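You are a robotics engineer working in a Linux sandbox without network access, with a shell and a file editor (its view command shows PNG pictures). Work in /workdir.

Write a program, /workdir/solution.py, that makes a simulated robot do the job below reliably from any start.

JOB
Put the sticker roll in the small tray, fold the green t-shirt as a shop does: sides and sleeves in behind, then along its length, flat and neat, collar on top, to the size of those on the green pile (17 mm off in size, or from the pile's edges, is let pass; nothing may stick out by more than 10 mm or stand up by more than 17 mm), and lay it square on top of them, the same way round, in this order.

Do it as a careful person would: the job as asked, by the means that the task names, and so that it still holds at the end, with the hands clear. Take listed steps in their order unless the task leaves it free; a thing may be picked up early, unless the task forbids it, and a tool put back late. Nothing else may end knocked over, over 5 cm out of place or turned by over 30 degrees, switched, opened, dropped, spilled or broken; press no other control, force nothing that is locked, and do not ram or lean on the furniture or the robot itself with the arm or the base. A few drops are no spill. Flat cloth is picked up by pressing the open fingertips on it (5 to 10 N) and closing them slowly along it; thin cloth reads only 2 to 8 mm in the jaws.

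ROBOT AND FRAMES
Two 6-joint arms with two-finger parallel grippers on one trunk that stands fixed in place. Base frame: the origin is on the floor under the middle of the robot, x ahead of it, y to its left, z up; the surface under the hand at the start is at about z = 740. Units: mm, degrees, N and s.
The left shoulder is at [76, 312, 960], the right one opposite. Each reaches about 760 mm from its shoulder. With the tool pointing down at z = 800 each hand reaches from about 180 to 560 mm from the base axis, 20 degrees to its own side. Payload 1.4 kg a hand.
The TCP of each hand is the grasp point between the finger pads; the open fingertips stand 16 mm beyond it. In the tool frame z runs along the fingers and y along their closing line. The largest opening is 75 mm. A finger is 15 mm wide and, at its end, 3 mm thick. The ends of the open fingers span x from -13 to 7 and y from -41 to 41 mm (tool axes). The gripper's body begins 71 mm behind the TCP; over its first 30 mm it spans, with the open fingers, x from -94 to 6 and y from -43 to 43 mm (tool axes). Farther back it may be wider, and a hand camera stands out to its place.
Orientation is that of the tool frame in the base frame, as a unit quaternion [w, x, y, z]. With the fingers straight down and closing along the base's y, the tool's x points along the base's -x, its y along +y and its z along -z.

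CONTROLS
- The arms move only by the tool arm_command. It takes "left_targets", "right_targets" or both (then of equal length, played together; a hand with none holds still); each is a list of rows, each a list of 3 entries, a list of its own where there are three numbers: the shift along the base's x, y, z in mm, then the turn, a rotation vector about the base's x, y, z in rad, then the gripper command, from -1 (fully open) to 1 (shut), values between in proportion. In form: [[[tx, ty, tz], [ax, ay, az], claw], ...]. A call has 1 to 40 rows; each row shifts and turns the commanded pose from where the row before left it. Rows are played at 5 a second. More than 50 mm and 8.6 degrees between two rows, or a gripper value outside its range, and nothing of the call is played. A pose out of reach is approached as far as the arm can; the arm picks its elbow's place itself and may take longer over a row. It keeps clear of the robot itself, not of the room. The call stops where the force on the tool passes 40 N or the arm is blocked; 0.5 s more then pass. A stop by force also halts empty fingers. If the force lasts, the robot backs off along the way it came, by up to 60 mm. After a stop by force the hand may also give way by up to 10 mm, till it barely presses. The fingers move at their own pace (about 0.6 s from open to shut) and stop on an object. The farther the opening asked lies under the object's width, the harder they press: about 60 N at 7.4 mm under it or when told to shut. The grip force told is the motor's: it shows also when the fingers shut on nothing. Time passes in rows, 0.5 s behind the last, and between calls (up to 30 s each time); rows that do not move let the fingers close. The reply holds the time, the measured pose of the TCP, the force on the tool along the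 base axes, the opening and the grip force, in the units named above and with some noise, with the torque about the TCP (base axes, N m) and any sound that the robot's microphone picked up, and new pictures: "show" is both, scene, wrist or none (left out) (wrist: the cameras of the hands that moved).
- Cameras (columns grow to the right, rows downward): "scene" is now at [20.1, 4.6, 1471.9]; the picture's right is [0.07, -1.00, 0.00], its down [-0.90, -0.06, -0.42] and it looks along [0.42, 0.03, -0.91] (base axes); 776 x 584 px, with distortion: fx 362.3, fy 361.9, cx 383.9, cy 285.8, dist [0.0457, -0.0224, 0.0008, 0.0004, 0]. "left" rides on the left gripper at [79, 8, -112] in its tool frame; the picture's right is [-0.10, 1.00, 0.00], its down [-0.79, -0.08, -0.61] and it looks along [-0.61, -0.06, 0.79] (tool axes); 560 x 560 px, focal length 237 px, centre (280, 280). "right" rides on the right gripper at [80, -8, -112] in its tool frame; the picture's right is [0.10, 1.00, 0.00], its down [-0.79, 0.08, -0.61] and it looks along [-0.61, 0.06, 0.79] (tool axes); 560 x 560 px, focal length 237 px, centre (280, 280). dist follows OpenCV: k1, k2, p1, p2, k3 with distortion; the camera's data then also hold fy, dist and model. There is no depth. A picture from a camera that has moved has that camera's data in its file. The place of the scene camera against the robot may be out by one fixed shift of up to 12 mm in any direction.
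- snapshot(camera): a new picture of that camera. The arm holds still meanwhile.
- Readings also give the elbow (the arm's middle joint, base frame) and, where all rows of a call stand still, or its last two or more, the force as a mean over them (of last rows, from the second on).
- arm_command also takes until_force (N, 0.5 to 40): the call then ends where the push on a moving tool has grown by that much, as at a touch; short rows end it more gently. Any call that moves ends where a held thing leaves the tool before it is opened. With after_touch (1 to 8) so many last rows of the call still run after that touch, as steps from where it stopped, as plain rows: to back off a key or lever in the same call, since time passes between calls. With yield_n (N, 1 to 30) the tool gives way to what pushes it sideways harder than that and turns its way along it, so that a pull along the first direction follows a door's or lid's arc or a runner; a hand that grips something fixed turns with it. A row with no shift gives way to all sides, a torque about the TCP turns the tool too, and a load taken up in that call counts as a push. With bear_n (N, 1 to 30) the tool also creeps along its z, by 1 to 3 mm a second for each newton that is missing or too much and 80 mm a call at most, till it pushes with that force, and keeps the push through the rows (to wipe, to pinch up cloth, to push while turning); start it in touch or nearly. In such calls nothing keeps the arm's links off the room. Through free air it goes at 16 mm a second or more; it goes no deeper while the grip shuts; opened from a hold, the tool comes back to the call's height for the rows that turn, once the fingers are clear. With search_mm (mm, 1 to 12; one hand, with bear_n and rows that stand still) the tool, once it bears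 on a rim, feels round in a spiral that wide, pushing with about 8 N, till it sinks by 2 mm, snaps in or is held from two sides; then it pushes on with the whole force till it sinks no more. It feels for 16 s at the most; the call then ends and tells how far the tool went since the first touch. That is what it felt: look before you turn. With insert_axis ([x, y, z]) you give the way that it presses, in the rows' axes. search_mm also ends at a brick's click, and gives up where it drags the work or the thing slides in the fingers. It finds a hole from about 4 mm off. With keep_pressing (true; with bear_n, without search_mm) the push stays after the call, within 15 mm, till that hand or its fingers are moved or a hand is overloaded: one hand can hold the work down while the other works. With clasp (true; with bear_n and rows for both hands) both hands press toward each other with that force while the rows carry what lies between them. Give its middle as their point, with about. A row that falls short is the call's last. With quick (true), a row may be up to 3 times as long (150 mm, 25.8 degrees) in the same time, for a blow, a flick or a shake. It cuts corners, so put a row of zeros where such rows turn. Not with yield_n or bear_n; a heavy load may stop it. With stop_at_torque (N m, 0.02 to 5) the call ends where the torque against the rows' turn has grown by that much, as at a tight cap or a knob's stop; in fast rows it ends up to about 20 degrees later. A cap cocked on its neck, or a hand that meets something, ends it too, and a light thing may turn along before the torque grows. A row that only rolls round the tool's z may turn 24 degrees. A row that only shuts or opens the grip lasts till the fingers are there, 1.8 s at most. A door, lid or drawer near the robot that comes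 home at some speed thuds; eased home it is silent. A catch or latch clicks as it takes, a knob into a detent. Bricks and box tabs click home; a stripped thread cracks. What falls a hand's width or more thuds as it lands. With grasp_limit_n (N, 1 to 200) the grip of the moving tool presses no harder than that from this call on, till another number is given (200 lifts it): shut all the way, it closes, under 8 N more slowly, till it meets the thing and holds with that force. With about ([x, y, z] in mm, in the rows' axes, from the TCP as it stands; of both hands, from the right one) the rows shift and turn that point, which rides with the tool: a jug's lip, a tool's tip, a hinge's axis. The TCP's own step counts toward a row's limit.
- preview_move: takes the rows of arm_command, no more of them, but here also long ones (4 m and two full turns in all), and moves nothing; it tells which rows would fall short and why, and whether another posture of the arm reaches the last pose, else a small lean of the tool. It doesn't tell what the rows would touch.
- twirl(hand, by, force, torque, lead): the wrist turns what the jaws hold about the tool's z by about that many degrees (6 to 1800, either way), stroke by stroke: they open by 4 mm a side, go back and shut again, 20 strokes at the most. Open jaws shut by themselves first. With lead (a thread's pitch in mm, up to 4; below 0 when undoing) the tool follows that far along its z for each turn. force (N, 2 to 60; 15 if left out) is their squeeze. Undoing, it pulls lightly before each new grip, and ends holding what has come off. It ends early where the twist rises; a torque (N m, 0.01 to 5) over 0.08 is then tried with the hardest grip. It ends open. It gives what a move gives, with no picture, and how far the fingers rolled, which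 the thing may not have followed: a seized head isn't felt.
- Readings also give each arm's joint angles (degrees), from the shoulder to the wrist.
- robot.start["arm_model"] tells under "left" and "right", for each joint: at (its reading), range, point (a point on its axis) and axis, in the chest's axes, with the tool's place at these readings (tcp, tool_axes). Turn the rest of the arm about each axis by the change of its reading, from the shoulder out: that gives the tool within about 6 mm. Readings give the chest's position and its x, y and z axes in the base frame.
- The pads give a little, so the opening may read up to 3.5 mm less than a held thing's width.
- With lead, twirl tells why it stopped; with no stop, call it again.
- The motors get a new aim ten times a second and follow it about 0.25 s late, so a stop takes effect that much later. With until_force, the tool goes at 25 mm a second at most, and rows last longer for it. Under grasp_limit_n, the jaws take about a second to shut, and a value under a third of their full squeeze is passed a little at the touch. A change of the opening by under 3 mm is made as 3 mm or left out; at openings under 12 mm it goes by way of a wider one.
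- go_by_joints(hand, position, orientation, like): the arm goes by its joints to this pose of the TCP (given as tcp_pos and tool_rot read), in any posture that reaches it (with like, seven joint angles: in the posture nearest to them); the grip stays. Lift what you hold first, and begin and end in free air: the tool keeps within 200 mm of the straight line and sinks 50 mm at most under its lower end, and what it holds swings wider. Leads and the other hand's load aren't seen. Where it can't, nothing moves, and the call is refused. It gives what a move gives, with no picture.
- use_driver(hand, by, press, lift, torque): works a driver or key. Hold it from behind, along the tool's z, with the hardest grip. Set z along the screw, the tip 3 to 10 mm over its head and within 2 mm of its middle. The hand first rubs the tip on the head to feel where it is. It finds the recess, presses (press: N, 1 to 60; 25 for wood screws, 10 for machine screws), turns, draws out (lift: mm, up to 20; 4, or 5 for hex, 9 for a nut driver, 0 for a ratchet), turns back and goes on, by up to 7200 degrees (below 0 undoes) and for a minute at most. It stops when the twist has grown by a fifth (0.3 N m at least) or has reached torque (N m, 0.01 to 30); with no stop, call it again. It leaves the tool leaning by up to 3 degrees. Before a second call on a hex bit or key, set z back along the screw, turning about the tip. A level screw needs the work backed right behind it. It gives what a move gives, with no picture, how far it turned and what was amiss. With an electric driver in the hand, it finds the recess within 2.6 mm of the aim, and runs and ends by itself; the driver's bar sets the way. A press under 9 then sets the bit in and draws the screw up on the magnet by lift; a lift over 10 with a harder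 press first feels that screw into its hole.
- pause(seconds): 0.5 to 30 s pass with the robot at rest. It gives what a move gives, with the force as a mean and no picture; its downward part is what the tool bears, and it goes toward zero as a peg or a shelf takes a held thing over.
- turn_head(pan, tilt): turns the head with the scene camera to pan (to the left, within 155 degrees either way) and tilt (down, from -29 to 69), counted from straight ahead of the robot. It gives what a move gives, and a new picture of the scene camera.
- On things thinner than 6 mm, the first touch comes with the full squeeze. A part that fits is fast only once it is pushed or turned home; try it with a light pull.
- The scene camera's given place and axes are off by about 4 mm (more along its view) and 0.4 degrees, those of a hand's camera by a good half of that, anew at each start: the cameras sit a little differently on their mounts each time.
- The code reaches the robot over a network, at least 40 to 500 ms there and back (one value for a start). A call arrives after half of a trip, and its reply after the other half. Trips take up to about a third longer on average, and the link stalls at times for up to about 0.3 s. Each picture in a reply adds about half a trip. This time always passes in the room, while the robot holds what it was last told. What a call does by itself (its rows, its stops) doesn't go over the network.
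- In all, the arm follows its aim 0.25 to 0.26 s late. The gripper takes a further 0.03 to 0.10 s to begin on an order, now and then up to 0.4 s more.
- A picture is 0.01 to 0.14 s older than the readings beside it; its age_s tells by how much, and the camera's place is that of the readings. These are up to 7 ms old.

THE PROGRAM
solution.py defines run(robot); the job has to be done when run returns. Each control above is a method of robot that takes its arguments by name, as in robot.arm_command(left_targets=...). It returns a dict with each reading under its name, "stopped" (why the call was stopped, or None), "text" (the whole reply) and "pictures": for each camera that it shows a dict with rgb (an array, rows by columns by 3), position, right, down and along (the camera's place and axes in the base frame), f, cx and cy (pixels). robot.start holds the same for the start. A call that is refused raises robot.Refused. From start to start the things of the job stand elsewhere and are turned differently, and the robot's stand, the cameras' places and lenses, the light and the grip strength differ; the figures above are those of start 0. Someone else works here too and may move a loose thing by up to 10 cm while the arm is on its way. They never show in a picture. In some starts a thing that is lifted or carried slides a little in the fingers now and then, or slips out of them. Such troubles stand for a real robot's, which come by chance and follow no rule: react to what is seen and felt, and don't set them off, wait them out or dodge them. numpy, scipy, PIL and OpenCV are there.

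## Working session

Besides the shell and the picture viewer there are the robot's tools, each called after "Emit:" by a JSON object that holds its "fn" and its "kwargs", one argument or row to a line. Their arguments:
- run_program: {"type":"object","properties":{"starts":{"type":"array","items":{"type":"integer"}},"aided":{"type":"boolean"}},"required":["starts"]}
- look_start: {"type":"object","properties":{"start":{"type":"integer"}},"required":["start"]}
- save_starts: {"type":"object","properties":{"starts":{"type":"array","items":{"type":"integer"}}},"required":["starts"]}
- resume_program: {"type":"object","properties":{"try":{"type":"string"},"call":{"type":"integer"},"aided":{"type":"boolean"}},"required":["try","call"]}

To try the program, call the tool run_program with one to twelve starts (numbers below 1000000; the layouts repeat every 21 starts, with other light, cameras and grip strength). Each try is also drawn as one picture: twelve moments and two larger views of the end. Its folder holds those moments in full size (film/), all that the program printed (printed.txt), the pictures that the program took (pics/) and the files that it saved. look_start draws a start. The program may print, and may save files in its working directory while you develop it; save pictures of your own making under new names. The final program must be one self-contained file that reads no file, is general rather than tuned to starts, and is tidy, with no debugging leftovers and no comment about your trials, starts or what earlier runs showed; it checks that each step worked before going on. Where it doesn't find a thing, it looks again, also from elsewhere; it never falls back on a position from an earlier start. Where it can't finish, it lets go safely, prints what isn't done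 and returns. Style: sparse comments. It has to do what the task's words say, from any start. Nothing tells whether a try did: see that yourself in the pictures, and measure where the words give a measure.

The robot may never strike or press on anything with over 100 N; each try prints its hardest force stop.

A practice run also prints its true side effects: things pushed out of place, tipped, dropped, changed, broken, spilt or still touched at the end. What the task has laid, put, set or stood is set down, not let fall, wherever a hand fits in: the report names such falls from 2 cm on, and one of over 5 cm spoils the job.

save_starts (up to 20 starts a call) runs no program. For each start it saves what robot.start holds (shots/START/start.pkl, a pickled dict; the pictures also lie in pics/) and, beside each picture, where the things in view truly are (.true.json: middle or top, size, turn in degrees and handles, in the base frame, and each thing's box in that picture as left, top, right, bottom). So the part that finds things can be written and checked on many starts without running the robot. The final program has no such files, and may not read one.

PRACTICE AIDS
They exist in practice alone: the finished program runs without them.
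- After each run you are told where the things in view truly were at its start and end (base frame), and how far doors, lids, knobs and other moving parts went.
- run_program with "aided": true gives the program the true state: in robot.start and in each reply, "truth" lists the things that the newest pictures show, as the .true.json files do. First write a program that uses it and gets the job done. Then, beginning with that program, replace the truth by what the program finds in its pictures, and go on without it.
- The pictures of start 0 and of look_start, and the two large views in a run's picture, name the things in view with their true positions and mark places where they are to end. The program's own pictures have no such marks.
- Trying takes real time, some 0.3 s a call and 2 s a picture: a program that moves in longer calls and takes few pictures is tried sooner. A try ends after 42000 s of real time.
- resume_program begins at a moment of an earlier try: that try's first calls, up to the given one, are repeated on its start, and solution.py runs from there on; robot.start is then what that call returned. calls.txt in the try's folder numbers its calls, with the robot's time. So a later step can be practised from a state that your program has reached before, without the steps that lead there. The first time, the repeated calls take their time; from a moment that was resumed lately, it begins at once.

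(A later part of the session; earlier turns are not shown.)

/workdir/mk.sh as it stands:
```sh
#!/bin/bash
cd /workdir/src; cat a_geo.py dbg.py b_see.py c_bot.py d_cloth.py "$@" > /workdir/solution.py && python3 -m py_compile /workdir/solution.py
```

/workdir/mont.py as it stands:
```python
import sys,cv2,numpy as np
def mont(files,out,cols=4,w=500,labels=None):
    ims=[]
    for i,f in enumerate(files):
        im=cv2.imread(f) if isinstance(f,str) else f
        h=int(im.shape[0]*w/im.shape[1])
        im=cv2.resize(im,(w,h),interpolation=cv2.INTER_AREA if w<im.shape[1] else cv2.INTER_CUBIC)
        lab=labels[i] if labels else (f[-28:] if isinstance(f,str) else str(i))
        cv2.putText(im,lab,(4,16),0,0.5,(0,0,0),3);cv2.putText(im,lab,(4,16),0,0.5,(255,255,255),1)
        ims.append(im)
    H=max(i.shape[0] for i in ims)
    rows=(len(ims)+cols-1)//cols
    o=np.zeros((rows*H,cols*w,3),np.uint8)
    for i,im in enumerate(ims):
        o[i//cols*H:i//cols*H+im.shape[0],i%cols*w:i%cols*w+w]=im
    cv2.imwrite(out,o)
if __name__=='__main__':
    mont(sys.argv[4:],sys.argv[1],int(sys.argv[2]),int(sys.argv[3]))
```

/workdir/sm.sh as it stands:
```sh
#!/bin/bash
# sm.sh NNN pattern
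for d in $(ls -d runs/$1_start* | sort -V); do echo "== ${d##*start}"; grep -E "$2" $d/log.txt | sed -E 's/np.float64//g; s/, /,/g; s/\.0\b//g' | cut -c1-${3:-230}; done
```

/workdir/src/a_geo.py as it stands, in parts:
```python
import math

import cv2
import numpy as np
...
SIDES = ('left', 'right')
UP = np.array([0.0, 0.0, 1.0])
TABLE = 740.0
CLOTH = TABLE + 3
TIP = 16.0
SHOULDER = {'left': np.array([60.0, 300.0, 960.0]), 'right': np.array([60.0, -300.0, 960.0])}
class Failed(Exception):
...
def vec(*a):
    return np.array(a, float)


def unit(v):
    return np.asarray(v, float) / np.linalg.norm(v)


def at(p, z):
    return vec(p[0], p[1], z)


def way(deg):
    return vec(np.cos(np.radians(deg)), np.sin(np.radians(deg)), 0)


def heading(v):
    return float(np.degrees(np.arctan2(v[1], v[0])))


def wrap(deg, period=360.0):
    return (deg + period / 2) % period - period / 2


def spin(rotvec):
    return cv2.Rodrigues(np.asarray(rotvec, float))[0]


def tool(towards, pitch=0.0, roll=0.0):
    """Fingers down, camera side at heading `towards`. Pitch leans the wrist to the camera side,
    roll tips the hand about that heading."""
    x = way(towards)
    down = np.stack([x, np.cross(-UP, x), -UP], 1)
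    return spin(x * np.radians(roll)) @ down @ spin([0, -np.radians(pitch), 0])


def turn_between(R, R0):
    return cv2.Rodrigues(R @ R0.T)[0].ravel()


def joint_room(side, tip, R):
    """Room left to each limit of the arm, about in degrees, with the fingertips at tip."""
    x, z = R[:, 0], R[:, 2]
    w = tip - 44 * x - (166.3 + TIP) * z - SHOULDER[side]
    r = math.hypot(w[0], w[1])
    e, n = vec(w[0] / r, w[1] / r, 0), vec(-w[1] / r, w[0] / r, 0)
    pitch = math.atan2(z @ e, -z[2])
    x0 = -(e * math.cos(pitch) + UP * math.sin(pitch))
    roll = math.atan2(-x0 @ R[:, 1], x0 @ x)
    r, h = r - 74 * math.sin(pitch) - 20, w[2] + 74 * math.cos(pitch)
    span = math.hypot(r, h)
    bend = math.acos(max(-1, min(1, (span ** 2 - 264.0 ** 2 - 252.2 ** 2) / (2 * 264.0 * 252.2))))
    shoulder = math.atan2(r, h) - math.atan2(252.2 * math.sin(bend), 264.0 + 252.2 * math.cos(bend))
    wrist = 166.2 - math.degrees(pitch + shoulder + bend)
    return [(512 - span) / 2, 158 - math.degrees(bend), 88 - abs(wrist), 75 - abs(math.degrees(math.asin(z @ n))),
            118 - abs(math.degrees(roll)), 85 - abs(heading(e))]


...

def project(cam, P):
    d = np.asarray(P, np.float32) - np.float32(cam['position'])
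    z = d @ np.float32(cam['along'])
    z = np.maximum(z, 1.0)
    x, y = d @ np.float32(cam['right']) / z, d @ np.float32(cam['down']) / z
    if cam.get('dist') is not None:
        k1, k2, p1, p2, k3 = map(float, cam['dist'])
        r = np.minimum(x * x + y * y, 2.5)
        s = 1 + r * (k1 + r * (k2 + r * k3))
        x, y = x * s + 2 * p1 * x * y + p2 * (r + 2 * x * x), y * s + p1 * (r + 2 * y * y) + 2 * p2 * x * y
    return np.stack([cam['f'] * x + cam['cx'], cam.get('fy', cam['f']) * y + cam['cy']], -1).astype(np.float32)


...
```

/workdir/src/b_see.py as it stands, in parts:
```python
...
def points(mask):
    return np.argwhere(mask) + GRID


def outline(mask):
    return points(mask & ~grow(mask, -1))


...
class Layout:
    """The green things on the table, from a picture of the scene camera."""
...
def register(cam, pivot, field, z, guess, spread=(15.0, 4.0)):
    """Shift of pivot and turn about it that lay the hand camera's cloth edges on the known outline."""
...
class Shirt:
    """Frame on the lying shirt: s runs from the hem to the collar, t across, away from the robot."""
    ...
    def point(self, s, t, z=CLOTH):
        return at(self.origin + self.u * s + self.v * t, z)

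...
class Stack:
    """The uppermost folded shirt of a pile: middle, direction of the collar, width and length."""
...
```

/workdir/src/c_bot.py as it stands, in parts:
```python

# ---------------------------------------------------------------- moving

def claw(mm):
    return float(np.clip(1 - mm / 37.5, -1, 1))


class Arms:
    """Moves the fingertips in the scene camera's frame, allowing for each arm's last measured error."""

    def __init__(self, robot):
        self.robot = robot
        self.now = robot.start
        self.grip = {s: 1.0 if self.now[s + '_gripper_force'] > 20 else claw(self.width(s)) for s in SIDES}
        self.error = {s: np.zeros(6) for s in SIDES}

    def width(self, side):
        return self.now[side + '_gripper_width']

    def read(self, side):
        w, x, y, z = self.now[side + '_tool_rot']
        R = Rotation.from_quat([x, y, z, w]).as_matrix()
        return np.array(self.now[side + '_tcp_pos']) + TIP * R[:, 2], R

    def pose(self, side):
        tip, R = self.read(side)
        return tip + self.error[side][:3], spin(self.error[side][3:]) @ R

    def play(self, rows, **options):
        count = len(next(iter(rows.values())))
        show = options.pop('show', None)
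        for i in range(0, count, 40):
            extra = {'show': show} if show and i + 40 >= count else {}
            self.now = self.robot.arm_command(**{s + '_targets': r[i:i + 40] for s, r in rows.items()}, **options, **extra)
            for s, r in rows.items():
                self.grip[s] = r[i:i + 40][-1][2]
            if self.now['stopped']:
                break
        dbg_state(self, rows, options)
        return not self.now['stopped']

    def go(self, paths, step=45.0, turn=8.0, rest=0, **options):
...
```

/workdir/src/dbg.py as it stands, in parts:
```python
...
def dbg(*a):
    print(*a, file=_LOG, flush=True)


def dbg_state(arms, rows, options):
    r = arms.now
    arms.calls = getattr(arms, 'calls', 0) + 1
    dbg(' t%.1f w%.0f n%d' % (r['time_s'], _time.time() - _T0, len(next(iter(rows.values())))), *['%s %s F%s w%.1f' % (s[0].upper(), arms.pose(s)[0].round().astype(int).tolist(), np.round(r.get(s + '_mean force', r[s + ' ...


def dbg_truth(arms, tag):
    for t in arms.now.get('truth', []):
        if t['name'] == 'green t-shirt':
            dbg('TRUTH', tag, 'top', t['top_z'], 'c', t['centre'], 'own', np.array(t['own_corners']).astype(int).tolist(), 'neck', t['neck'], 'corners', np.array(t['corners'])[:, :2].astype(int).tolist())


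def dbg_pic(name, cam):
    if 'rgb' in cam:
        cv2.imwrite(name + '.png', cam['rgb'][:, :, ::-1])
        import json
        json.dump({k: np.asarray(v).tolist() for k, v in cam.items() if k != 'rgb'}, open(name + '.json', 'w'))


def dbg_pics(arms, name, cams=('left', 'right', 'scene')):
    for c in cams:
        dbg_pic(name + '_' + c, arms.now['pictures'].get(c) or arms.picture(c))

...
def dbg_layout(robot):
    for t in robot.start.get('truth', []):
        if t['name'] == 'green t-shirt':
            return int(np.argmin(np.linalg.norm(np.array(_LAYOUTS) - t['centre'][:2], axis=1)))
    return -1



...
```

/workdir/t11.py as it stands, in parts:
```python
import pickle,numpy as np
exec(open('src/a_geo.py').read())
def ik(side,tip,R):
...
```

```bash
cd /workdir && cp -r src src_v1 && python3 - <<'EOF'
s=open('src/a_geo.py').read()
a=s.index('def joint_room'); b=s.index('def project')
new='''def as_read(tip, R, error):
    return tip - error[:3], spin(-error[3:]) @ R


# Balls that stand for fingers, gripper, wrist, forearm and camera.
RADII = vec(20, 32, 40, 42, 38, 40, 41, 38, 55, 42, 42, 18)


def arm_shape(side, tip, R):
    """Room left to each limit of the arm, about in degrees, and the middles of its balls."""
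    x, z = R[:, 0], R[:, 2]
    wrist = tip - 44 * x - (166.3 + TIP) * z
    w = wrist - SHOULDER[side]
    r = math.hypot(w[0], w[1])
    e, n = vec(w[0] / r, w[1] / r, 0), vec(-w[1] / r, w[0] / r, 0)
    pitch = math.atan2(z @ e, -z[2])
    f, o = e * math.sin(pitch) - UP * math.cos(pitch), e * math.cos(pitch) + UP * math.sin(pitch)
    roll = math.atan2(o @ R[:, 1], -o @ x)
    r, h = r - 74 * math.sin(pitch) - 20, w[2] + 74 * math.cos(pitch)
    span = math.hypot(r, h)
    bend = math.acos(max(-1, min(1, (span ** 2 - 264.0 ** 2 - 252.2 ** 2) / (2 * 264.0 * 252.2))))
    shoulder = math.atan2(r, h) - math.atan2(252.2 * math.sin(bend), 264.0 + 252.2 * math.cos(bend))
    room = vec((514 - span) / 1.5, 158 - math.degrees(bend), 88 - abs(166.2 - math.degrees(pitch + shoulder + bend)),
               75 - abs(math.degrees(math.asin(z @ n))), 120 - abs(math.degrees(roll)), 85 - abs(heading(e)))
    knuckle, back = wrist - 74 * f, -(e * math.sin(shoulder + bend) + UP * math.cos(shoulder + bend))
    balls = [wrist + 42 * x + 165 * z, wrist + 30 * x + 122 * z, wrist + 22 * x + 82 * z, wrist - 22 * x + 82 * z, wrist + 38 * z,
             wrist, wrist + 61 * o + 5 * f, wrist + 55 * o - 40 * f, knuckle, knuckle + 70 * back, knuckle + 140 * back,
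             wrist + 123 * x + 54 * z]
    return room, np.array(balls)


def shortfalls(poses, errors, floor, spare):
    """How far the poses come short of room at the joints, the table, the robot's own deck and each other."""
    short, both = [], []
    for side, (tip, R) in poses.items():
        room, c = arm_shape(side, *as_read(tip, R, errors[side]))
        deck = np.hypot(np.maximum(c[:, 0] - 168, 0), np.maximum(c[:, 2] - 862, 0)) - RADII
        above = (c[:, 2] + errors[side][2] - RADII - floor)[2:]
        short += [spare - room, spare - deck / 1.5, (10 + spare - above) / 2]
        both.append(c)
    if len(both) == 2:
        gaps = np.linalg.norm(both[0][:, None] - both[1], axis=2) - RADII[:, None] - RADII
        short.append(spare - gaps[1:].ravel() / 1.5 - 2)
    return np.maximum(np.concatenate(short), 0)


def fit_hands(tips, wanted, errors, before=None, level=False, floor=TABLE, spare=8.0):
    """Orientations near the wanted ones that the arms can take, and what is still lacking.
    With level, the two fingertips of a hand stay at one height."""
    sides = list(tips)
    before = before or wanted

    def poses(x):
        return {s: (tips[s], spin(np.radians(x[3 * i:3 * i + 3])) @ before[s]) for i, s in enumerate(sides)}

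    def cost(x):
        p = poses(x - 100)
        off = [np.degrees(turn_between(p[s][1], wanted[s])) for s in sides]
        return np.concatenate(off + [0.3 * (x - 100), 8 * shortfalls(p, errors, floor, spare), [1000 * level * p[s][1][2, 1] for s in sides]])

    best = poses(least_squares(cost, np.full(3 * len(sides), 100.0), diff_step=1e-4, ftol=1e-3, max_nfev=30).x - 100)
    return best, shortfalls(best, errors, floor, 0).max()


'''
open('src/a_geo.py','w').write((s[:a]+new+s[b:]).replace('import math\n','import math\nimport re\n'))
open('src/c_bot.py','w').write('''

# ---------------------------------------------------------------- moving

def claw(mm):
    return float(np.clip(1 - mm / 37.5, -1, 1))


def homeward(side, tip):
    """The orientation with the fingers down and the camera toward the shoulder."""
    return tool(heading(SHOULDER[side] - tip))


class Arms:
    """Moves the fingertips in the scene camera's frame, allowing for each arm's last measured error."""

    def __init__(self, robot):
        self.robot = robot
        self.now = robot.start
        self.grip = {s: 1.0 if self.now[s + '_gripper_force'] > 20 else claw(self.width(s)) for s in SIDES}
        self.error = {s: np.zeros(6) for s in SIDES}
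        self.aim = {s: self.read(s) for s in SIDES}

    def width(self, side):
        return self.now[side + '_gripper_width']

    def read(self, side):
        w, x, y, z = self.now[side + '_tool_rot']
        R = Rotation.from_quat([x, y, z, w]).as_matrix()
        return np.array(self.now[side + '_tcp_pos']) + TIP * R[:, 2], R

    def pose(self, side):
        tip, R = self.read(side)
        return tip + self.error[side][:3], spin(self.error[side][3:]) @ R

    def play(self, rows, **options):
        """Plays the rows and tells how many of them were completed."""
        count = len(next(iter(rows.values())))
        show = options.pop('show', None)
        for i in range(0, count, 40):
            extra = {'show': show} if show and i + 40 >= count else {}
            self.now = self.robot.arm_command(**{s + '_targets': r[i:i + 40] for s, r in rows.items()}, **options, **extra)
            cut = self.now['stopped'] or ''.join(re.findall(r'out of reach.*', self.now['text']))
            for s, part in rows.items():
                tip, R = self.aim[s]
                tcp = tip - TIP * R[:, 2]
                for shift, turn, self.grip[s] in part[i:i + 40]:
                    tcp, R = tcp + shift, spin(turn) @ R
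                tip, seen = tcp + TIP * R[:, 2], self.read(s)
                astray = np.linalg.norm(tip - seen[0]) > 12 or np.linalg.norm(turn_between(R, seen[1])) > 0.07
                self.aim[s] = seen if cut or astray or 'bear_n' in options else (tip, R)
            if cut:
                dbg_state(self, rows, options)
                return i + int((re.findall(r'row (\\d+)', cut) or [1])[0]) - 1
        dbg_state(self, rows, options)
        return count

    def rows(self, route, step, turn, opening):
        """Rows through the poses of the route, and the number of rows up to each pose."""
        state, ends = dict(self.aim), []
        rows = {s: [] for s in route[0]}
        for poses in route:
            legs = {}
            for s, pose in poses.items():
                (tip0, R0), (tip, R) = state[s], as_read(*pose, self.error[s])
                state[s] = tip, R
                legs[s] = tip - TIP * R[:, 2] - tip0 + TIP * R0[:, 2], turn_between(R, R0)
            n = int(max(max(np.linalg.norm(d) / step, np.degrees(np.linalg.norm(r)) / turn) for d, r in legs.values())) + 1
            for s, (d, r) in legs.items():
                rows[s] += [[(d / n).tolist(), (r / n).tolist(), self.grip[s] if opening is None else claw(opening)]] * n
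            ends.append(len(rows[s]))
        return rows, ends

    def carry(self, stations, step=45.0, turn=8.0, opening=None, floor=TABLE, level=False, rest=0, **options):
        """stations: for each one the fingertips' places and the orientations wanted there."""
        for spare in (8, 13, 19, 26):
            before, route = {s: self.pose(s)[1] for s in stations[0][0]}, []
            for tips, wanted in stations:
                poses, lack = fit_hands(tips, wanted, self.error, before, level, floor, spare)
                if lack > 0:
                    dbg('  lack %.1f' % lack, spare, {s: t.round() for s, t in tips.items()})
                before = {s: R for s, (_, R) in poses.items()}
                route.append(poses)
            rows, ends = self.rows(route, step, turn, opening)
            preview = self.robot.preview_move(**{s + '_targets': r[:40] for s, r in rows.items()})['text']
            if spare < 26 and 'fall short' in preview:
                dbg('  preview', spare, preview[:260])
                continue
            rows = {s: r + [[[0, 0, 0], [0, 0, 0], r[-1][2]]] * rest for s, r in rows.items()}
            done = self.play(rows, **options)
            if done >= ends[-1] or 'until_force' in options:
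                return
            if 'force' in (self.now['stopped'] or ''):
                raise Failed('a hand met something on its way')
            stations = [station for station, end in zip(stations, ends) if end > done]
        raise Failed('a place is out of reach')

    def move(self, poses, **options):
        self.carry([({s: p for s, (p, _) in poses.items()}, {s: R for s, (_, R) in poses.items()})], **options)

    def travel(self, poses, **options):
        """Through free air, the wrists turning the way that their joints allow."""
        legs = {}
        for s, (tip, R) in poses.items():
            tip0, R0 = self.pose(s)
            legs[s] = tip0, tip, turn_between(homeward(s, tip0).T @ R0, np.eye(3)), turn_between(homeward(s, tip).T @ R, np.eye(3))
        n = int(max(max(np.linalg.norm(b - a) / 88, np.degrees(np.linalg.norm(q - p)) / 22) for a, b, p, q in legs.values())) + 1
        stations = []
        for f in np.arange(1, n + 1) / n:
            tips = {s: a + (b - a) * f for s, (a, b, _, _) in legs.items()}
            stations.append((tips, {s: homeward(s, tips[s]) @ spin(p + (q - p) * f) for s, (_, _, p, q) in legs.items()}))
        self.carry(stations, **options)

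    def fingers(self, sides, openings, rise=0.0, **options):
        # A row that does not move at all would wait for the fingers each time.
        self.play({s: [[[0, 0, rise / len(openings) + 0.2 * (-1) ** k], [0, 0, 0], claw(mm)] for k, mm in enumerate(openings)]
                   for s in sides}, **options)

    def picture(self, camera):
        return self.robot.snapshot(camera=camera)['pictures'][camera]

    def locate(self, side, field, z, **options):
        """Measures the hand's true pose against a known cloth outline."""
        cam = self.now['pictures'].get(side) or self.picture(side)
        x = register(cam, self.read(side)[0], field, z, self.error[side], **options)
        if x is not None:
            self.error[side] = x
        return x is not None

    def park(self, sides=SIDES):
        now = {s: self.pose(s) for s in sides}
        if any(tip[2] < 860 for tip, _ in now.values()):
            self.move({s: (at(tip + 40 * unit(at(SHOULDER[s] - tip, 0)) * (tip[0] > 420), max(tip[2], 880)), R) for s, (tip, R) in now.items()})
        if len(now) == 2 and np.linalg.norm(now['left'][0] - now['right'][0]) < 300:
            self.move({s: (self.pose(s)[0] + way(90) * 90 * np.sign(SHOULDER[s][1]), self.pose(s)[1]) for s in sides})
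        goal = {s: vec(230, 520 * np.sign(SHOULDER[s][1]), 930) for s in sides}
        self.travel({s: (goal[s], tool(180 + 10 * np.sign(goal[s][1]))) for s in sides})

    def overview(self):
        self.park()
        return self.picture('scene')
''')
EOF
cat > t15.py <<'EOF'
import pickle,numpy as np,time
exec(open('src/a_geo.py').read())
E={s:np.zeros(6) for s in SIDES}
def show(tips,wanted,**k):
    t=time.time(); p,l=fit_hands(tips,wanted,E,**k)
    o=[]
    for s,(tip,R) in p.items():
        room,c=arm_shape(s,tip,R)
        o.append('%s tow %4.0f pitch %3.0f roll %3.0f room %s'%(s[0],heading(np.cross(R[:,1],-UP)),np.degrees(np.arcsin(R[2,0]))*-1,np.degrees(np.arcsin(R[2,1])),room.round().astype(int).tolist()[:5]))
    print('  ',' | '.join(o),'lack %.1f %.0fms'%(l,1e3*(time.time()-t)))
    return p
if __name__=='__main__':
  for c,h in (((412,50),-80),((412,50),-70),((400,40),-65),((390,20),-60),((412,0),-80),((412,100),-80),((412,-60),-80)):
    c=vec(*c,743);u=way(h);v=way(h+90)
    print(c,h)
    show({'left':c-195*u+94*v,'right':c+165*u+94*v},{'left':tool(h+180),'right':tool(h)},level=True,spare=12)
    show({'left':c-195*u-72*v,'right':c+165*u-72*v},{'left':tool(h+180),'right':tool(h)},spare=8)
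    show({'left':c+72*v,'right':c-72*v},{'left':tool(h+90),'right':tool(h-90,10)},level=True,spare=8)
EOF
python3 t15.py
```

```text
[412.  50. 743.] -80
   l tow  100 pitch  -0 roll   0 room [70, 83, 45, 75, 51] | r tow  -80 pitch  10 roll  -0 room [12, 126, 26, 66, 45] lack 0.0 17ms
   l tow  100 pitch  -0 roll   0 room [168, 39, 65, 75, 64] | r tow  -80 pitch  -0 roll   0 room [106, 65, 53, 75, 56] lack 0.0 3ms
   l tow   36 pitch   6 roll  -0 room [36, 104, 32, 70, 8] | r tow -170 pitch  31 roll  -0 room [109, 64, 78, 54, 79] lack 0.0 44ms
[412.  50. 743.] -70
   l tow  110 pitch  -0 roll   0 room [91, 72, 50, 75, 61] | r tow  -44 pitch -13 roll  -0 room [12, 126, 29, 62, 17] lack 0.0 23ms
   l tow  110 pitch  -0 roll   0 room [175, 36, 66, 75, 80] | r tow  -70 pitch  -0 roll   0 room [96, 70, 51, 75, 43] lack 0.0 3ms
   l tow   38 pitch   9 roll  -0 room [37, 103, 31, 66, 8] | r tow -160 pitch  30 roll  -0 room [119, 59, 84, 59, 91] lack 0.0 39ms
[400.  40. 743.] -65
   l tow  115 pitch  -0 roll   0 room [107, 64, 54, 75, 68] | r tow  -43 pitch -13 roll  -0 room [12, 126, 28, 63, 16] lack 0.0 22ms
   l tow  115 pitch  -0 roll   0 room [180, 34, 67, 75, 91] | r tow  -65 pitch  -0 roll   0 room [100, 68, 52, 75, 37] lack 0.0 3ms
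   l tow   38 pitch  12 roll  -0 room [42, 100, 32, 64, 8] | r tow -155 pitch  29 roll  -0 room [132, 54, 87, 63, 97] lack 0.0 32ms
[390.  20. 743.] -60
   l tow  120 pitch  -0 roll   0 room [120, 58, 56, 75, 77] | r tow  -44 pitch -11 roll  -0 room [12, 126, 27, 65, 16] lack 0.0 28ms
   l tow  119 pitch  -1 roll  -1 room [172, 38, 64, 74, 102] | r tow  -60 pitch  -0 roll   0 room [105, 65, 53, 75, 29] lack 0.0 8ms
   l tow   37 pitch  12 roll  -0 room [44, 99, 32, 63, 9] | r tow -148 pitch  29 roll  -0 room [150, 46, 84, 67, 105] lack 0.0 57ms
[412.   0. 743.] -80
   l tow  100 pitch  -0 roll   0 room [62, 87, 43, 75, 58] | r tow  -80 pitch  -0 roll   0 room [18, 119, 27, 75, 43] lack 0.0 3ms
   l tow  100 pitch  -0 roll   0 room [152, 45, 62, 75, 73] | r tow  -80 pitch  -0 roll   0 room [124, 57, 57, 75, 49] lack 0.0 3ms
   l tow   32 pitch   8 roll  -0 room [16, 121, 22, 68, 8] | r tow -170 pitch  30 roll  -0 room [135, 52, 85, 56, 84] lack 0.0 53ms
[412. 100. 743.] -80
   l tow  100 pitch  -0 roll   0 room [75, 80, 46, 75, 45] | r tow  -89 pitch  20 roll  -0 room [12, 126, 32, 57, 57] lack 0.0 25ms
   l tow  100 pitch  -0 roll   0 room [179, 35, 67, 75, 54] | r tow  -80 pitch  -0 roll   0 room [85, 75, 49, 75, 62] lack 0.0 3ms
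   l tow   40 pitch   2 roll  -0 room [55, 91, 40, 73, 8] | r tow -170 pitch  31 roll  -0 room [80, 77, 70, 52, 76] lack 0.0 35ms
[412. -60. 743.] -80
   l tow  100 pitch  -0 roll   0 room [47, 96, 38, 75, 65] | r tow  -80 pitch  -0 roll   0 room [31, 108, 33, 75, 36] lack 0.0 3ms
   l tow  100 pitch  -0 roll   0 room [128, 55, 58, 75, 81] | r tow  -80 pitch  -0 roll   0 room [140, 50, 60, 75, 40] lack 0.0 3ms
   l tow   68 pitch  31 roll   1 room [7, 132, 28, 45, 44] | r tow -170 pitch  10 roll   0 room [114, 61, 63, 70, 92] lack 0.0 34ms
```

```bash
cd /workdir && python3 mont.py pics/m.png 3 520 runs/009_start4/c_press_left.png runs/009_start4/c_press_right.png runs/009_start4/map2.png runs/009_start7/c_over_left.png runs/009_start7/c_over_right.png runs/009_start7/c_half_left.png
```

```text
(no output)
```

View /workdir/pics/m.png

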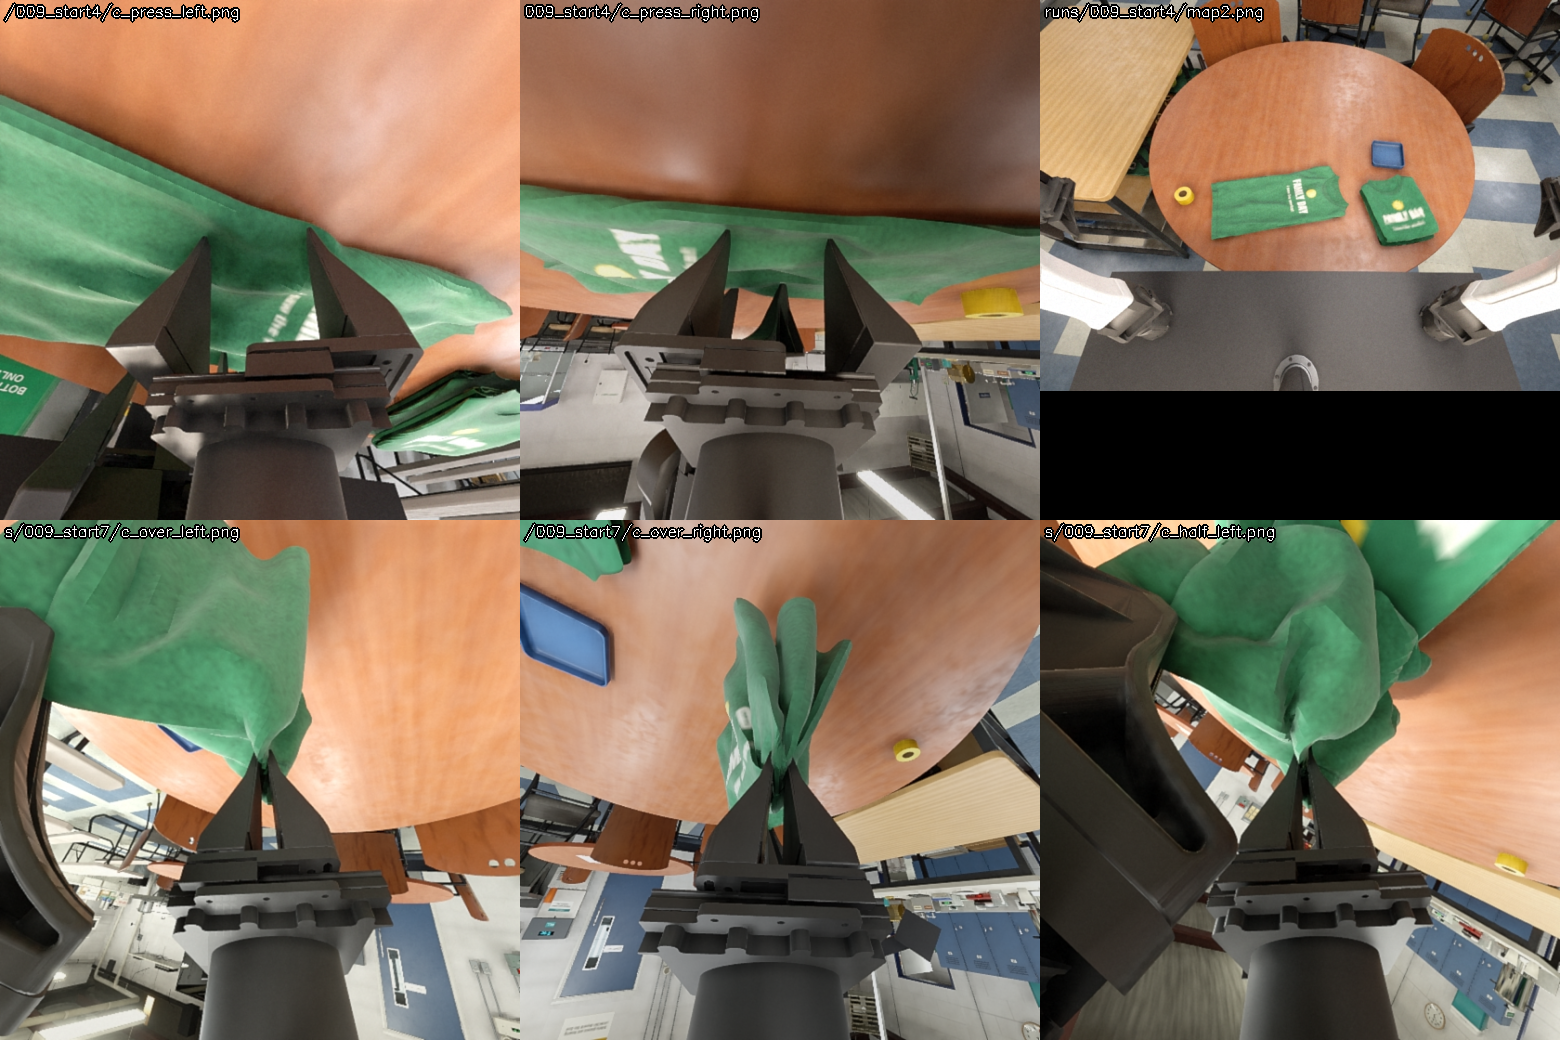

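```bash
cd /workdir && cat > src/d_cloth.py <<'EOF'


# ---------------------------------------------------------------- cloth

P = dict(open=50, force=10, rows=10, rel_roll=30, far_roll=15, rel_z=8, rel_open=30, end2=10, mid_open=55, mid_force=10, inset=24, inset_left=30,
         lay_roll=30, lay_z=14, lay_open=35, lay_drag=8, collar=236, width=182, left_turn=0, high1=245, arc=0.5, dry=0)


def raised(poses, height):
    return {s: (p + height * UP, R) for s, (p, R) in poses.items()}


def pinch(arms, poses, shirt, opening, force, looks=(50, 24)):
    """Presses the open fingertips on the cloth and gathers it. poses: place and orientation for each hand."""
    sides = list(poses)
    if len(sides) == 2 and np.linalg.norm(poses['left'][0] - poses['right'][0]) < 250:
        arms.travel({s: (p + vec(0, 110 * np.sign(SHOULDER[s][1]), 140), R) for s, (p, R) in poses.items()}, opening=opening)
    arms.travel(raised(poses, looks[0] + 25), opening=opening)
    for height in looks:
        arms.move(raised(poses, height), step=25, rest=1, level=True, show='wrist')
        dbg_pics(arms, TAG[0] + '_look%d' % height, sides)
        for s in sides:
            arms.locate(s, shirt.field, shirt.z)
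    if P['dry']:
        return {s: at(poses[s][0], TABLE) for s in sides}
    arms.move(raised(poses, 14), level=True)
    above = {s: arms.pose(s)[0] for s in sides}
    arms.fingers(sides, [opening] * 6, bear_n=force, insert_axis=[0, 0, -1], show='wrist')
    dbg_pics(arms, TAG[0] + '_press', sides)
    pressed = {s: arms.pose(s)[0] for s in sides}
    arms.fingers(sides, [opening] + list(np.linspace(opening, 12, P['rows'])[1:]) + [0, 0], bear_n=force, insert_axis=[0, 0, -1])
    arms.fingers(sides, [0, 0], rise=30)
    arms.aim.update({s: arms.read(s) for s in sides})
    dbg('PINCH', TAG[0], [(s, (pressed[s] - poses[s][0]).round().tolist(), arms.width(s)) for s in sides])
    if min(arms.width(s) for s in sides) < 1.0:
        raise Failed('missed')
    return {s: at((pressed[s] + above[s]) / 2, TABLE) for s in sides}


def let_go(arms, opening, back=50):
    arms.fingers(SIDES, [opening] * 2, show='wrist')
    dbg_pics(arms, TAG[0] + '_open', SIDES)
    now = {s: arms.pose(s) for s in SIDES}
    arms.move({s: (tip + back * unit(UP - R[:, 2]), R) for s, (tip, R) in now.items()}, step=25, show='wrist')
    dbg_truth(arms, 'free')
    dbg_pics(arms, TAG[0] + '_free', SIDES)


def fold_side(arms, shirt, sign, t_hem, t_top, flap, goal=None):
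    """Lifts the fold line till the side hangs free and lays it down with the side underneath."""
    places = {'left': shirt.point(30, t_hem), 'right': shirt.point(shirt.top_at(t_top) - 36, t_top)}
    u = unit(places['right'] - places['left'])
    out = np.cross(UP, u) * sign
    poses, lack = fit_hands(places, {'left': tool(heading(-u)), 'right': tool(heading(u))}, arms.error, level=True, spare=14)
    dbg('fold', sign, {s: p.round() for s, p in places.items()}, lack)
    held = pinch(arms, poses, shirt, P['open'], P['force'])
    taken = {s: arms.pose(s)[1] for s in SIDES}
    middle = (places['left'] + places['right']) / 2
    reach = np.linalg.norm(held['right'] - held['left']) / 2 + 2
    shift, turn = (goal[0] - middle, wrap(goal[1] - heading(u))) if goal else (np.zeros(3), 0)

    def station(inward, height, roll, moved=1.0):
        Q = spin(UP * np.radians(turn * moved))
        centre = at(middle + shift * moved - Q @ out * inward, TABLE + height + P['dry'])
        lean = spin(np.cross(UP, Q @ out) * np.radians(roll))
        return ({'left': centre - Q @ u * reach, 'right': centre + Q @ u * reach}, {s: lean @ Q @ taken[s] for s in SIDES})

    if goal:
        roll, high, end = P['rel_roll'], P['high1'], 0
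        arms.carry([station(15, 40, 0, 0), station(60, 90, 0, 0), station(110, 140, 0, 0), station(high - 45, high - 20, 0, 0.3), station(high - 5, high, 0)], step=25, show='both')
        down = [station(flap + 15, flap + 10, roll / 3)]
    else:
        roll, high, end = P['far_roll'], flap + 18, P['end2']
        arms.carry([station(15, 40, 0), station(35, 75, 0), station(80, 125, 0), station(120, high, 0), station(flap + 10, high, roll / 3)], step=25, show='both')
        down = []
    dbg_truth(arms, 'top')
    dbg_pics(arms, TAG[0] + '_top')
    arms.carry(down + [station(end + flap * 0.5 + 4, flap * 0.5 + 12, roll), station(end + 18, 18 + P['rel_z'], roll), station(end, P['rel_z'], roll)], step=20, show='wrist')
    dbg_truth(arms, 'down')
    dbg_pics(arms, TAG[0] + '_down', SIDES)
    let_go(arms, P['rel_open'])


def fold_onto_pile(arms, strip, pile):
    s_fold = strip.length - P['collar']
    edges = strip.edge_at(s_fold, 1), strip.edge_at(s_fold, -1)
    places = {'left': strip.point(s_fold, edges[0] - P['inset_left']), 'right': strip.point(s_fold, edges[1] + P['inset'])}
    v = strip.v
    poses, lack = fit_hands(places, {'left': tool(heading(v) + P['left_turn']), 'right': tool(heading(-v), 10)}, arms.error, level=True, spare=9)
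    dbg('length fold', {s: p.round() for s, p in places.items()}, lack, [round(heading(poses[s][1][:, 0])) for s in SIDES])
    middle = strip.point(s_fold, np.mean(edges), TABLE)
    offset = {s: at(places[s] - middle, 0) for s in SIDES}
    turn = wrap(heading(pile.u) - heading(strip.u))
    tuft = P['mid_open'] / 2 - 3
    hang = P['collar'] - tuft
    top = pile.middle[2] + 4 + P['dry']
    end = at(pile.middle - pile.u * (114 + 6 - tuft), top)

    def station(centre, turned, roll=0.0):
        Q = spin(UP * np.radians(turn * turned))
        lean = spin(-Q @ v * np.radians(roll))
        return {s: centre + Q @ (offset[s] + 2 * unit(offset[s])) for s in SIDES}, {s: lean @ Q @ poses[s][1] for s in SIDES}

    roll = P['lay_roll']
    low = end + UP * P['lay_z']
    tips, wanted = station(low + 110 * UP + 30 * pile.u, 1, roll / 2)
    arms.travel({s: (tips[s] + vec(0, 60 * np.sign(SHOULDER[s][1]), 10), wanted[s]) for s in SIDES}, opening=70)
    arms.carry([(tips, wanted)], rest=1, show='both')
    dbg_pics(arms, 'r_high')
    arms.carry([station(low + 45 * UP + 20 * pile.u, 1, roll)], rest=1, show='both')
    dbg_pics(arms, 'r_low')
    arms.carry([(tips, wanted)])
    arms.move({s: (tips[s] + vec(0, 90 * np.sign(SHOULDER[s][1]), 10), arms.pose(s)[1]) for s in SIDES})

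    pinch(arms, poses, strip, P['mid_open'], P['mid_force'], looks=(90, 45))
    high = at(middle, top + hang + 12)
    far = end + pile.u * (hang + P['lay_drag']) + UP * (hang + 12)
    arms.carry([station(middle + 45 * UP, 0), station(middle + 140 * UP, 0), station(high, 0)], step=20, show='both')
    dbg_truth(arms, 'hang')
    dbg_pics(arms, TAG[0] + '_hang')
    arms.carry([station(high + (far - high) * f, f) for f in (0.2, 0.4, 0.6, 0.8, 1)], step=22, turn=6, rest=2, show='both')
    dbg_truth(arms, 'over')
    dbg_pics(arms, TAG[0] + '_over')

    def lay(f):
        bulge = P['arc'] * 0.29 * hang * 4 * f * (1 - f) * 0.7
        return station(far + (low - far) * f + bulge * (UP - pile.u), 1, roll * min(1, 2 * f))

    arms.carry([lay(0.15), lay(0.3), lay(0.5)], step=18, show='both')
    dbg_truth(arms, 'half')
    dbg_pics(arms, TAG[0] + '_half')
    arms.carry([lay(0.7), lay(0.85), lay(1)], step=18, show='both')
    dbg_truth(arms, 'down')
    dbg_pics(arms, TAG[0] + '_down')
    let_go(arms, P['lay_open'])
EOF
cat > src/x3.py <<'EOF'


TAG = ['']


class Fake(Shirt):
    def __init__(self, real, centre, h, half):
        self.__dict__.update(real.__dict__)
        self.u, self.v = way(h), way(h + 90)
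        self.origin = at(centre, 0) - 225 * self.u
        self.h = half

    def edge_at(self, s, sign, reach=12):
        return sign * self.h

    def top_at(self, t):
        return 428


def run(robot):
    k = dbg_layout(robot)
    P.update(dry=28)
    arms = Arms(robot)
    try:
        arms.park()
        arms.now = robot.turn_head(pan=0, tilt=60)
        cam = arms.now['pictures']['scene']
        dbg_pic('map0', cam)
        layout = Layout(cam)
        shirt = Shirt(layout, layout.parts[0])
        pile = Stack(cam, points(layout.parts[1]).mean(0), 778)
        dbg('pile', pile.middle, heading(pile.u), pile.width, pile.length)
        half = P['width'] / 2 + 2
        flap = shirt.t.max() - half - P['open'] / 2
        TAG[0] = 'a'
        y = shirt.point(225, 0)[1]
        centre = vec(412, min(max(y, 50), y + 70), CLOTH)
        fold_side(arms, shirt, -1, -half, -half, flap, (centre - 14 * way(-80) - way(10) * (half - P['open'] / 2 + 4), -80))
        arms.park()
        one = Fake(shirt, centre, -80, half)
        TAG[0] = 'b'
        fold_side(arms, one, 1, half, half, flap)
        arms.park()
        TAG[0] = 'c'
        fold_onto_pile(arms, one, pile)
        arms.park()
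        dbg('RAW', [t for t in arms.robot.snapshot(camera='scene').get('truth', []) if 'fold' in t['name']])
    except Failed as e:
        print('failed', TAG, e)
EOF
./mk.sh x3.py
```

```text
(no output)
```

Emit:
{"fn": "run_program", "kwargs": {
  "starts": [0,1,3,6,7,17],
  "aided": true
}}

```text
start 0: the program ran to its end; ended at 120 s after 71 calls; force stops 0; side effects: none; picture: runs/013_start0/film.png
truly, at the start (base frame, mm): sticker roll middle [529.0, 326.0, 754.0], turned 89.0 degrees; green t-shirt middle [449.0, 51.0, 742.0], its own corners (two of the hem, then the upper outer ends) [[615.0, 283.0, 742.0], [282.0, 283.0, 742.0], [196.0, -63.0, 743.0], [701.0, -63.0, 743.0]], the middle of its top edge [448.0, -151.0, 742.0], 100% lying open; folded green t-shirt middle [395.0, -293.0, 771.0], turned -88.0 degrees; folded green t-shirt middle [396.0, -287.0, 750.0], turned -91.0 degrees; small tray middle [611.0, -279.0, 751.0], turned 167.0 degrees
truly, at the end (base frame, mm): sticker roll middle [529.0, 326.0, 754.0], turned 89.0 degrees; prize dish top [611.0, -279.0, 744.0], turned 167.0 degrees; green t-shirt middle [449.0, 51.0, 742.0], its own corners (two of the hem, then the upper outer ends) [[615.0, 283.0, 742.0], [282.0, 283.0, 742.0], [196.0, -63.0, 743.0], [701.0, -63.0, 743.0]], the middle of its top edge [448.0, -151.0, 742.0], 100% lying open; folded green t-shirt middle [395.0, -293.0, 771.0], turned -88.0 degrees; folded green t-shirt middle [396.0, -287.0, 750.0], turned -91.0 degrees

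start 1: the program ran to its end; ended at 98 s after 73 calls; force stops 0; side effects: none; picture: runs/013_start1/film.png
truly, at the start (base frame, mm): sticker roll middle [339.0, 261.0, 754.0], turned 170.0 degrees; prize dish top [627.0, -376.0, 744.0], turned -180.0 degrees; green t-shirt middle [427.0, -12.0, 742.0], its own corners (two of the hem, then the upper outer ends) [[577.0, 231.0, 742.0], [245.0, 208.0, 742.0], [184.0, -144.0, 743.0], [687.0, -109.0, 743.0]], the middle of its top edge [442.0, -214.0, 742.0], 100% lying open; folded green t-shirt middle [424.0, -375.0, 771.0], turned -83.0 degrees; folded green t-shirt middle [424.0, -367.0, 750.0], turned -86.0 degrees; small tray middle [627.0, -376.0, 751.0], turned -180.0 degrees
truly, at the end (base frame, mm): sticker roll middle [339.0, 261.0, 754.0], turned 170.0 degrees; prize dish top [627.0, -376.0, 744.0], turned -180.0 degrees; green t-shirt middle [427.0, -12.0, 742.0], its own corners (two of the hem, then the upper outer ends) [[577.0, 231.0, 742.0], [245.0, 208.0, 742.0], [184.0, -144.0, 743.0], [687.0, -109.0, 743.0]], the middle of its top edge [442.0, -214.0, 742.0], 100% lying open; folded green t-shirt middle [424.0, -375.0, 771.0], turned -83.0 degrees; folded green t-shirt middle [424.0, -367.0, 750.0], turned -86.0 degrees

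start 3: the program ran to its end; ended at 99 s after 71 calls; force stops 0; side effects: none; picture: runs/013_start3/film.png
truly, at the start (base frame, mm): sticker roll middle [402.0, 421.0, 754.0], turned 55.0 degrees; prize dish top [621.0, -303.0, 744.0], turned 170.0 degrees; green t-shirt middle [415.0, 85.0, 742.0], its own corners (two of the hem, then the upper outer ends) [[553.0, 335.0, 742.0], [222.0, 295.0, 742.0], [178.0, -59.0, 743.0], [679.0, 1.0, 743.0]], the middle of its top edge [439.0, -116.0, 742.0], 100% lying open; folded green t-shirt middle [406.0, -259.0, 771.0], turned -86.0 degrees; folded green t-shirt middle [405.0, -256.0, 750.0], turned -89.0 degrees; small tray middle [621.0, -303.0, 751.0], turned 170.0 degrees
truly, at the end (base frame, mm): sticker roll middle [402.0, 421.0, 754.0], turned 55.0 degrees; prize dish top [621.0, -303.0, 744.0], turned 170.0 degrees; green t-shirt middle [415.0, 85.0, 742.0], its own corners (two of the hem, then the upper outer ends) [[553.0, 335.0, 742.0], [222.0, 295.0, 742.0], [178.0, -59.0, 743.0], [679.0, 1.0, 743.0]], the middle of its top edge [439.0, -116.0, 742.0], 100% lying open; folded green t-shirt middle [406.0, -259.0, 771.0], turned -86.0 degrees; folded green t-shirt middle [405.0, -256.0, 750.0], turned -89.0 degrees

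start 6: the program ran to its end; ended at 108 s after 73 calls; force stops 0; side effects: none; picture: runs/013_start6/film.png
truly, at the start (base frame, mm): sticker roll middle [437.0, 368.0, 754.0], turned -34.0 degrees; prize dish top [658.0, -340.0, 744.0], turned -178.0 degrees; green t-shirt middle [444.0, 15.0, 742.0], its own corners (two of the hem, then the upper outer ends) [[584.0, 264.0, 742.0], [253.0, 228.0, 742.0], [206.0, -126.0, 743.0], [707.0, -71.0, 743.0]], the middle of its top edge [466.0, -186.0, 742.0], 100% lying open; folded green t-shirt middle [451.0, -349.0, 771.0], turned -84.0 degrees; folded green t-shirt middle [451.0, -344.0, 750.0], turned -86.0 degrees
truly, at the end (base frame, mm): sticker roll middle [437.0, 368.0, 754.0], turned -34.0 degrees; prize dish top [658.0, -340.0, 744.0], turned -178.0 degrees; green t-shirt middle [444.0, 15.0, 742.0], its own corners (two of the hem, then the upper outer ends) [[584.0, 264.0, 742.0], [253.0, 228.0, 742.0], [206.0, -126.0, 743.0], [707.0, -71.0, 743.0]], the middle of its top edge [466.0, -186.0, 742.0], 100% lying open; folded green t-shirt middle [451.0, -349.0, 771.0], turned -84.0 degrees; folded green t-shirt middle [451.0, -344.0, 750.0], turned -86.0 degrees

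start 7: the program ran to its end; ended at 104 s after 73 calls; force stops 0; side effects: none; picture: runs/013_start7/film.png
truly, at the start (base frame, mm): sticker roll middle [441.0, 458.0, 754.0], turned 69.0 degrees; prize dish top [636.0, -193.0, 744.0], turned -175.0 degrees; green t-shirt middle [416.0, 119.0, 742.0], its own corners (two of the hem, then the upper outer ends) [[547.0, 372.0, 742.0], [217.0, 324.0, 742.0], [183.0, -31.0, 743.0], [682.0, 42.0, 743.0]], the middle of its top edge [445.0, -82.0, 742.0], 100% lying open; folded green t-shirt middle [423.0, -240.0, 771.0], turned -70.0 degrees; folded green t-shirt middle [421.0, -232.0, 750.0], turned -72.0 degrees; small tray middle [636.0, -193.0, 751.0], turned -175.0 degrees
truly, at the end (base frame, mm): sticker roll middle [441.0, 458.0, 754.0], turned 69.0 degrees; prize dish top [636.0, -193.0, 744.0], turned -175.0 degrees; green t-shirt middle [416.0, 119.0, 742.0], its own corners (two of the hem, then the upper outer ends) [[547.0, 372.0, 742.0], [217.0, 324.0, 742.0], [183.0, -31.0, 743.0], [682.0, 42.0, 743.0]], the middle of its top edge [445.0, -82.0, 742.0], 100% lying open; folded green t-shirt middle [423.0, -240.0, 771.0], turned -70.0 degrees; folded green t-shirt middle [421.0, -232.0, 750.0], turned -72.0 degrees

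start 17: the program ran to its end; ended at 104 s after 73 calls; force stops 0; side effects: none; picture: runs/013_start17/film.png
truly, at the start (base frame, mm): sticker roll middle [498.0, 348.0, 754.0], turned -116.0 degrees; prize dish top [597.0, -317.0, 744.0], turned 174.0 degrees; green t-shirt middle [438.0, 66.0, 742.0], its own corners (two of the hem, then the upper outer ends) [[613.0, 291.0, 742.0], [280.0, 304.0, 742.0], [181.0, -39.0, 743.0], [685.0, -59.0, 743.0]], the middle of its top edge [430.0, -137.0, 742.0], 100% lying open; folded green t-shirt middle [383.0, -299.0, 771.0], turned -109.0 degrees; folded green t-shirt middle [382.0, -298.0, 750.0], turned -112.0 degrees; small tray middle [597.0, -317.0, 751.0], turned 174.0 degrees
truly, at the end (base frame, mm): sticker roll middle [498.0, 348.0, 754.0], turned -116.0 degrees; prize dish top [597.0, -317.0, 744.0], turned 174.0 degrees; green t-shirt middle [438.0, 66.0, 742.0], its own corners (two of the hem, then the upper outer ends) [[613.0, 291.0, 742.0], [280.0, 304.0, 742.0], [181.0, -39.0, 743.0], [685.0, -59.0, 743.0]], the middle of its top edge [430.0, -137.0, 742.0], 100% lying open; folded green t-shirt middle [383.0, -299.0, 771.0], turned -109.0 degrees; folded green t-shirt middle [382.0, -298.0, 750.0], turned -112.0 degrees
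```

```bash
cd /workdir && ./sm.sh 013 'lack|preview|short|stopped|blocked' 250 | head -60; python3 mont.py pics/m.png 4 400 runs/013_start{0,6,7}/r_{high,low}_{left,right}.png
```

```text
== 0
== 1
== 3
== 6
== 7
== 17
```

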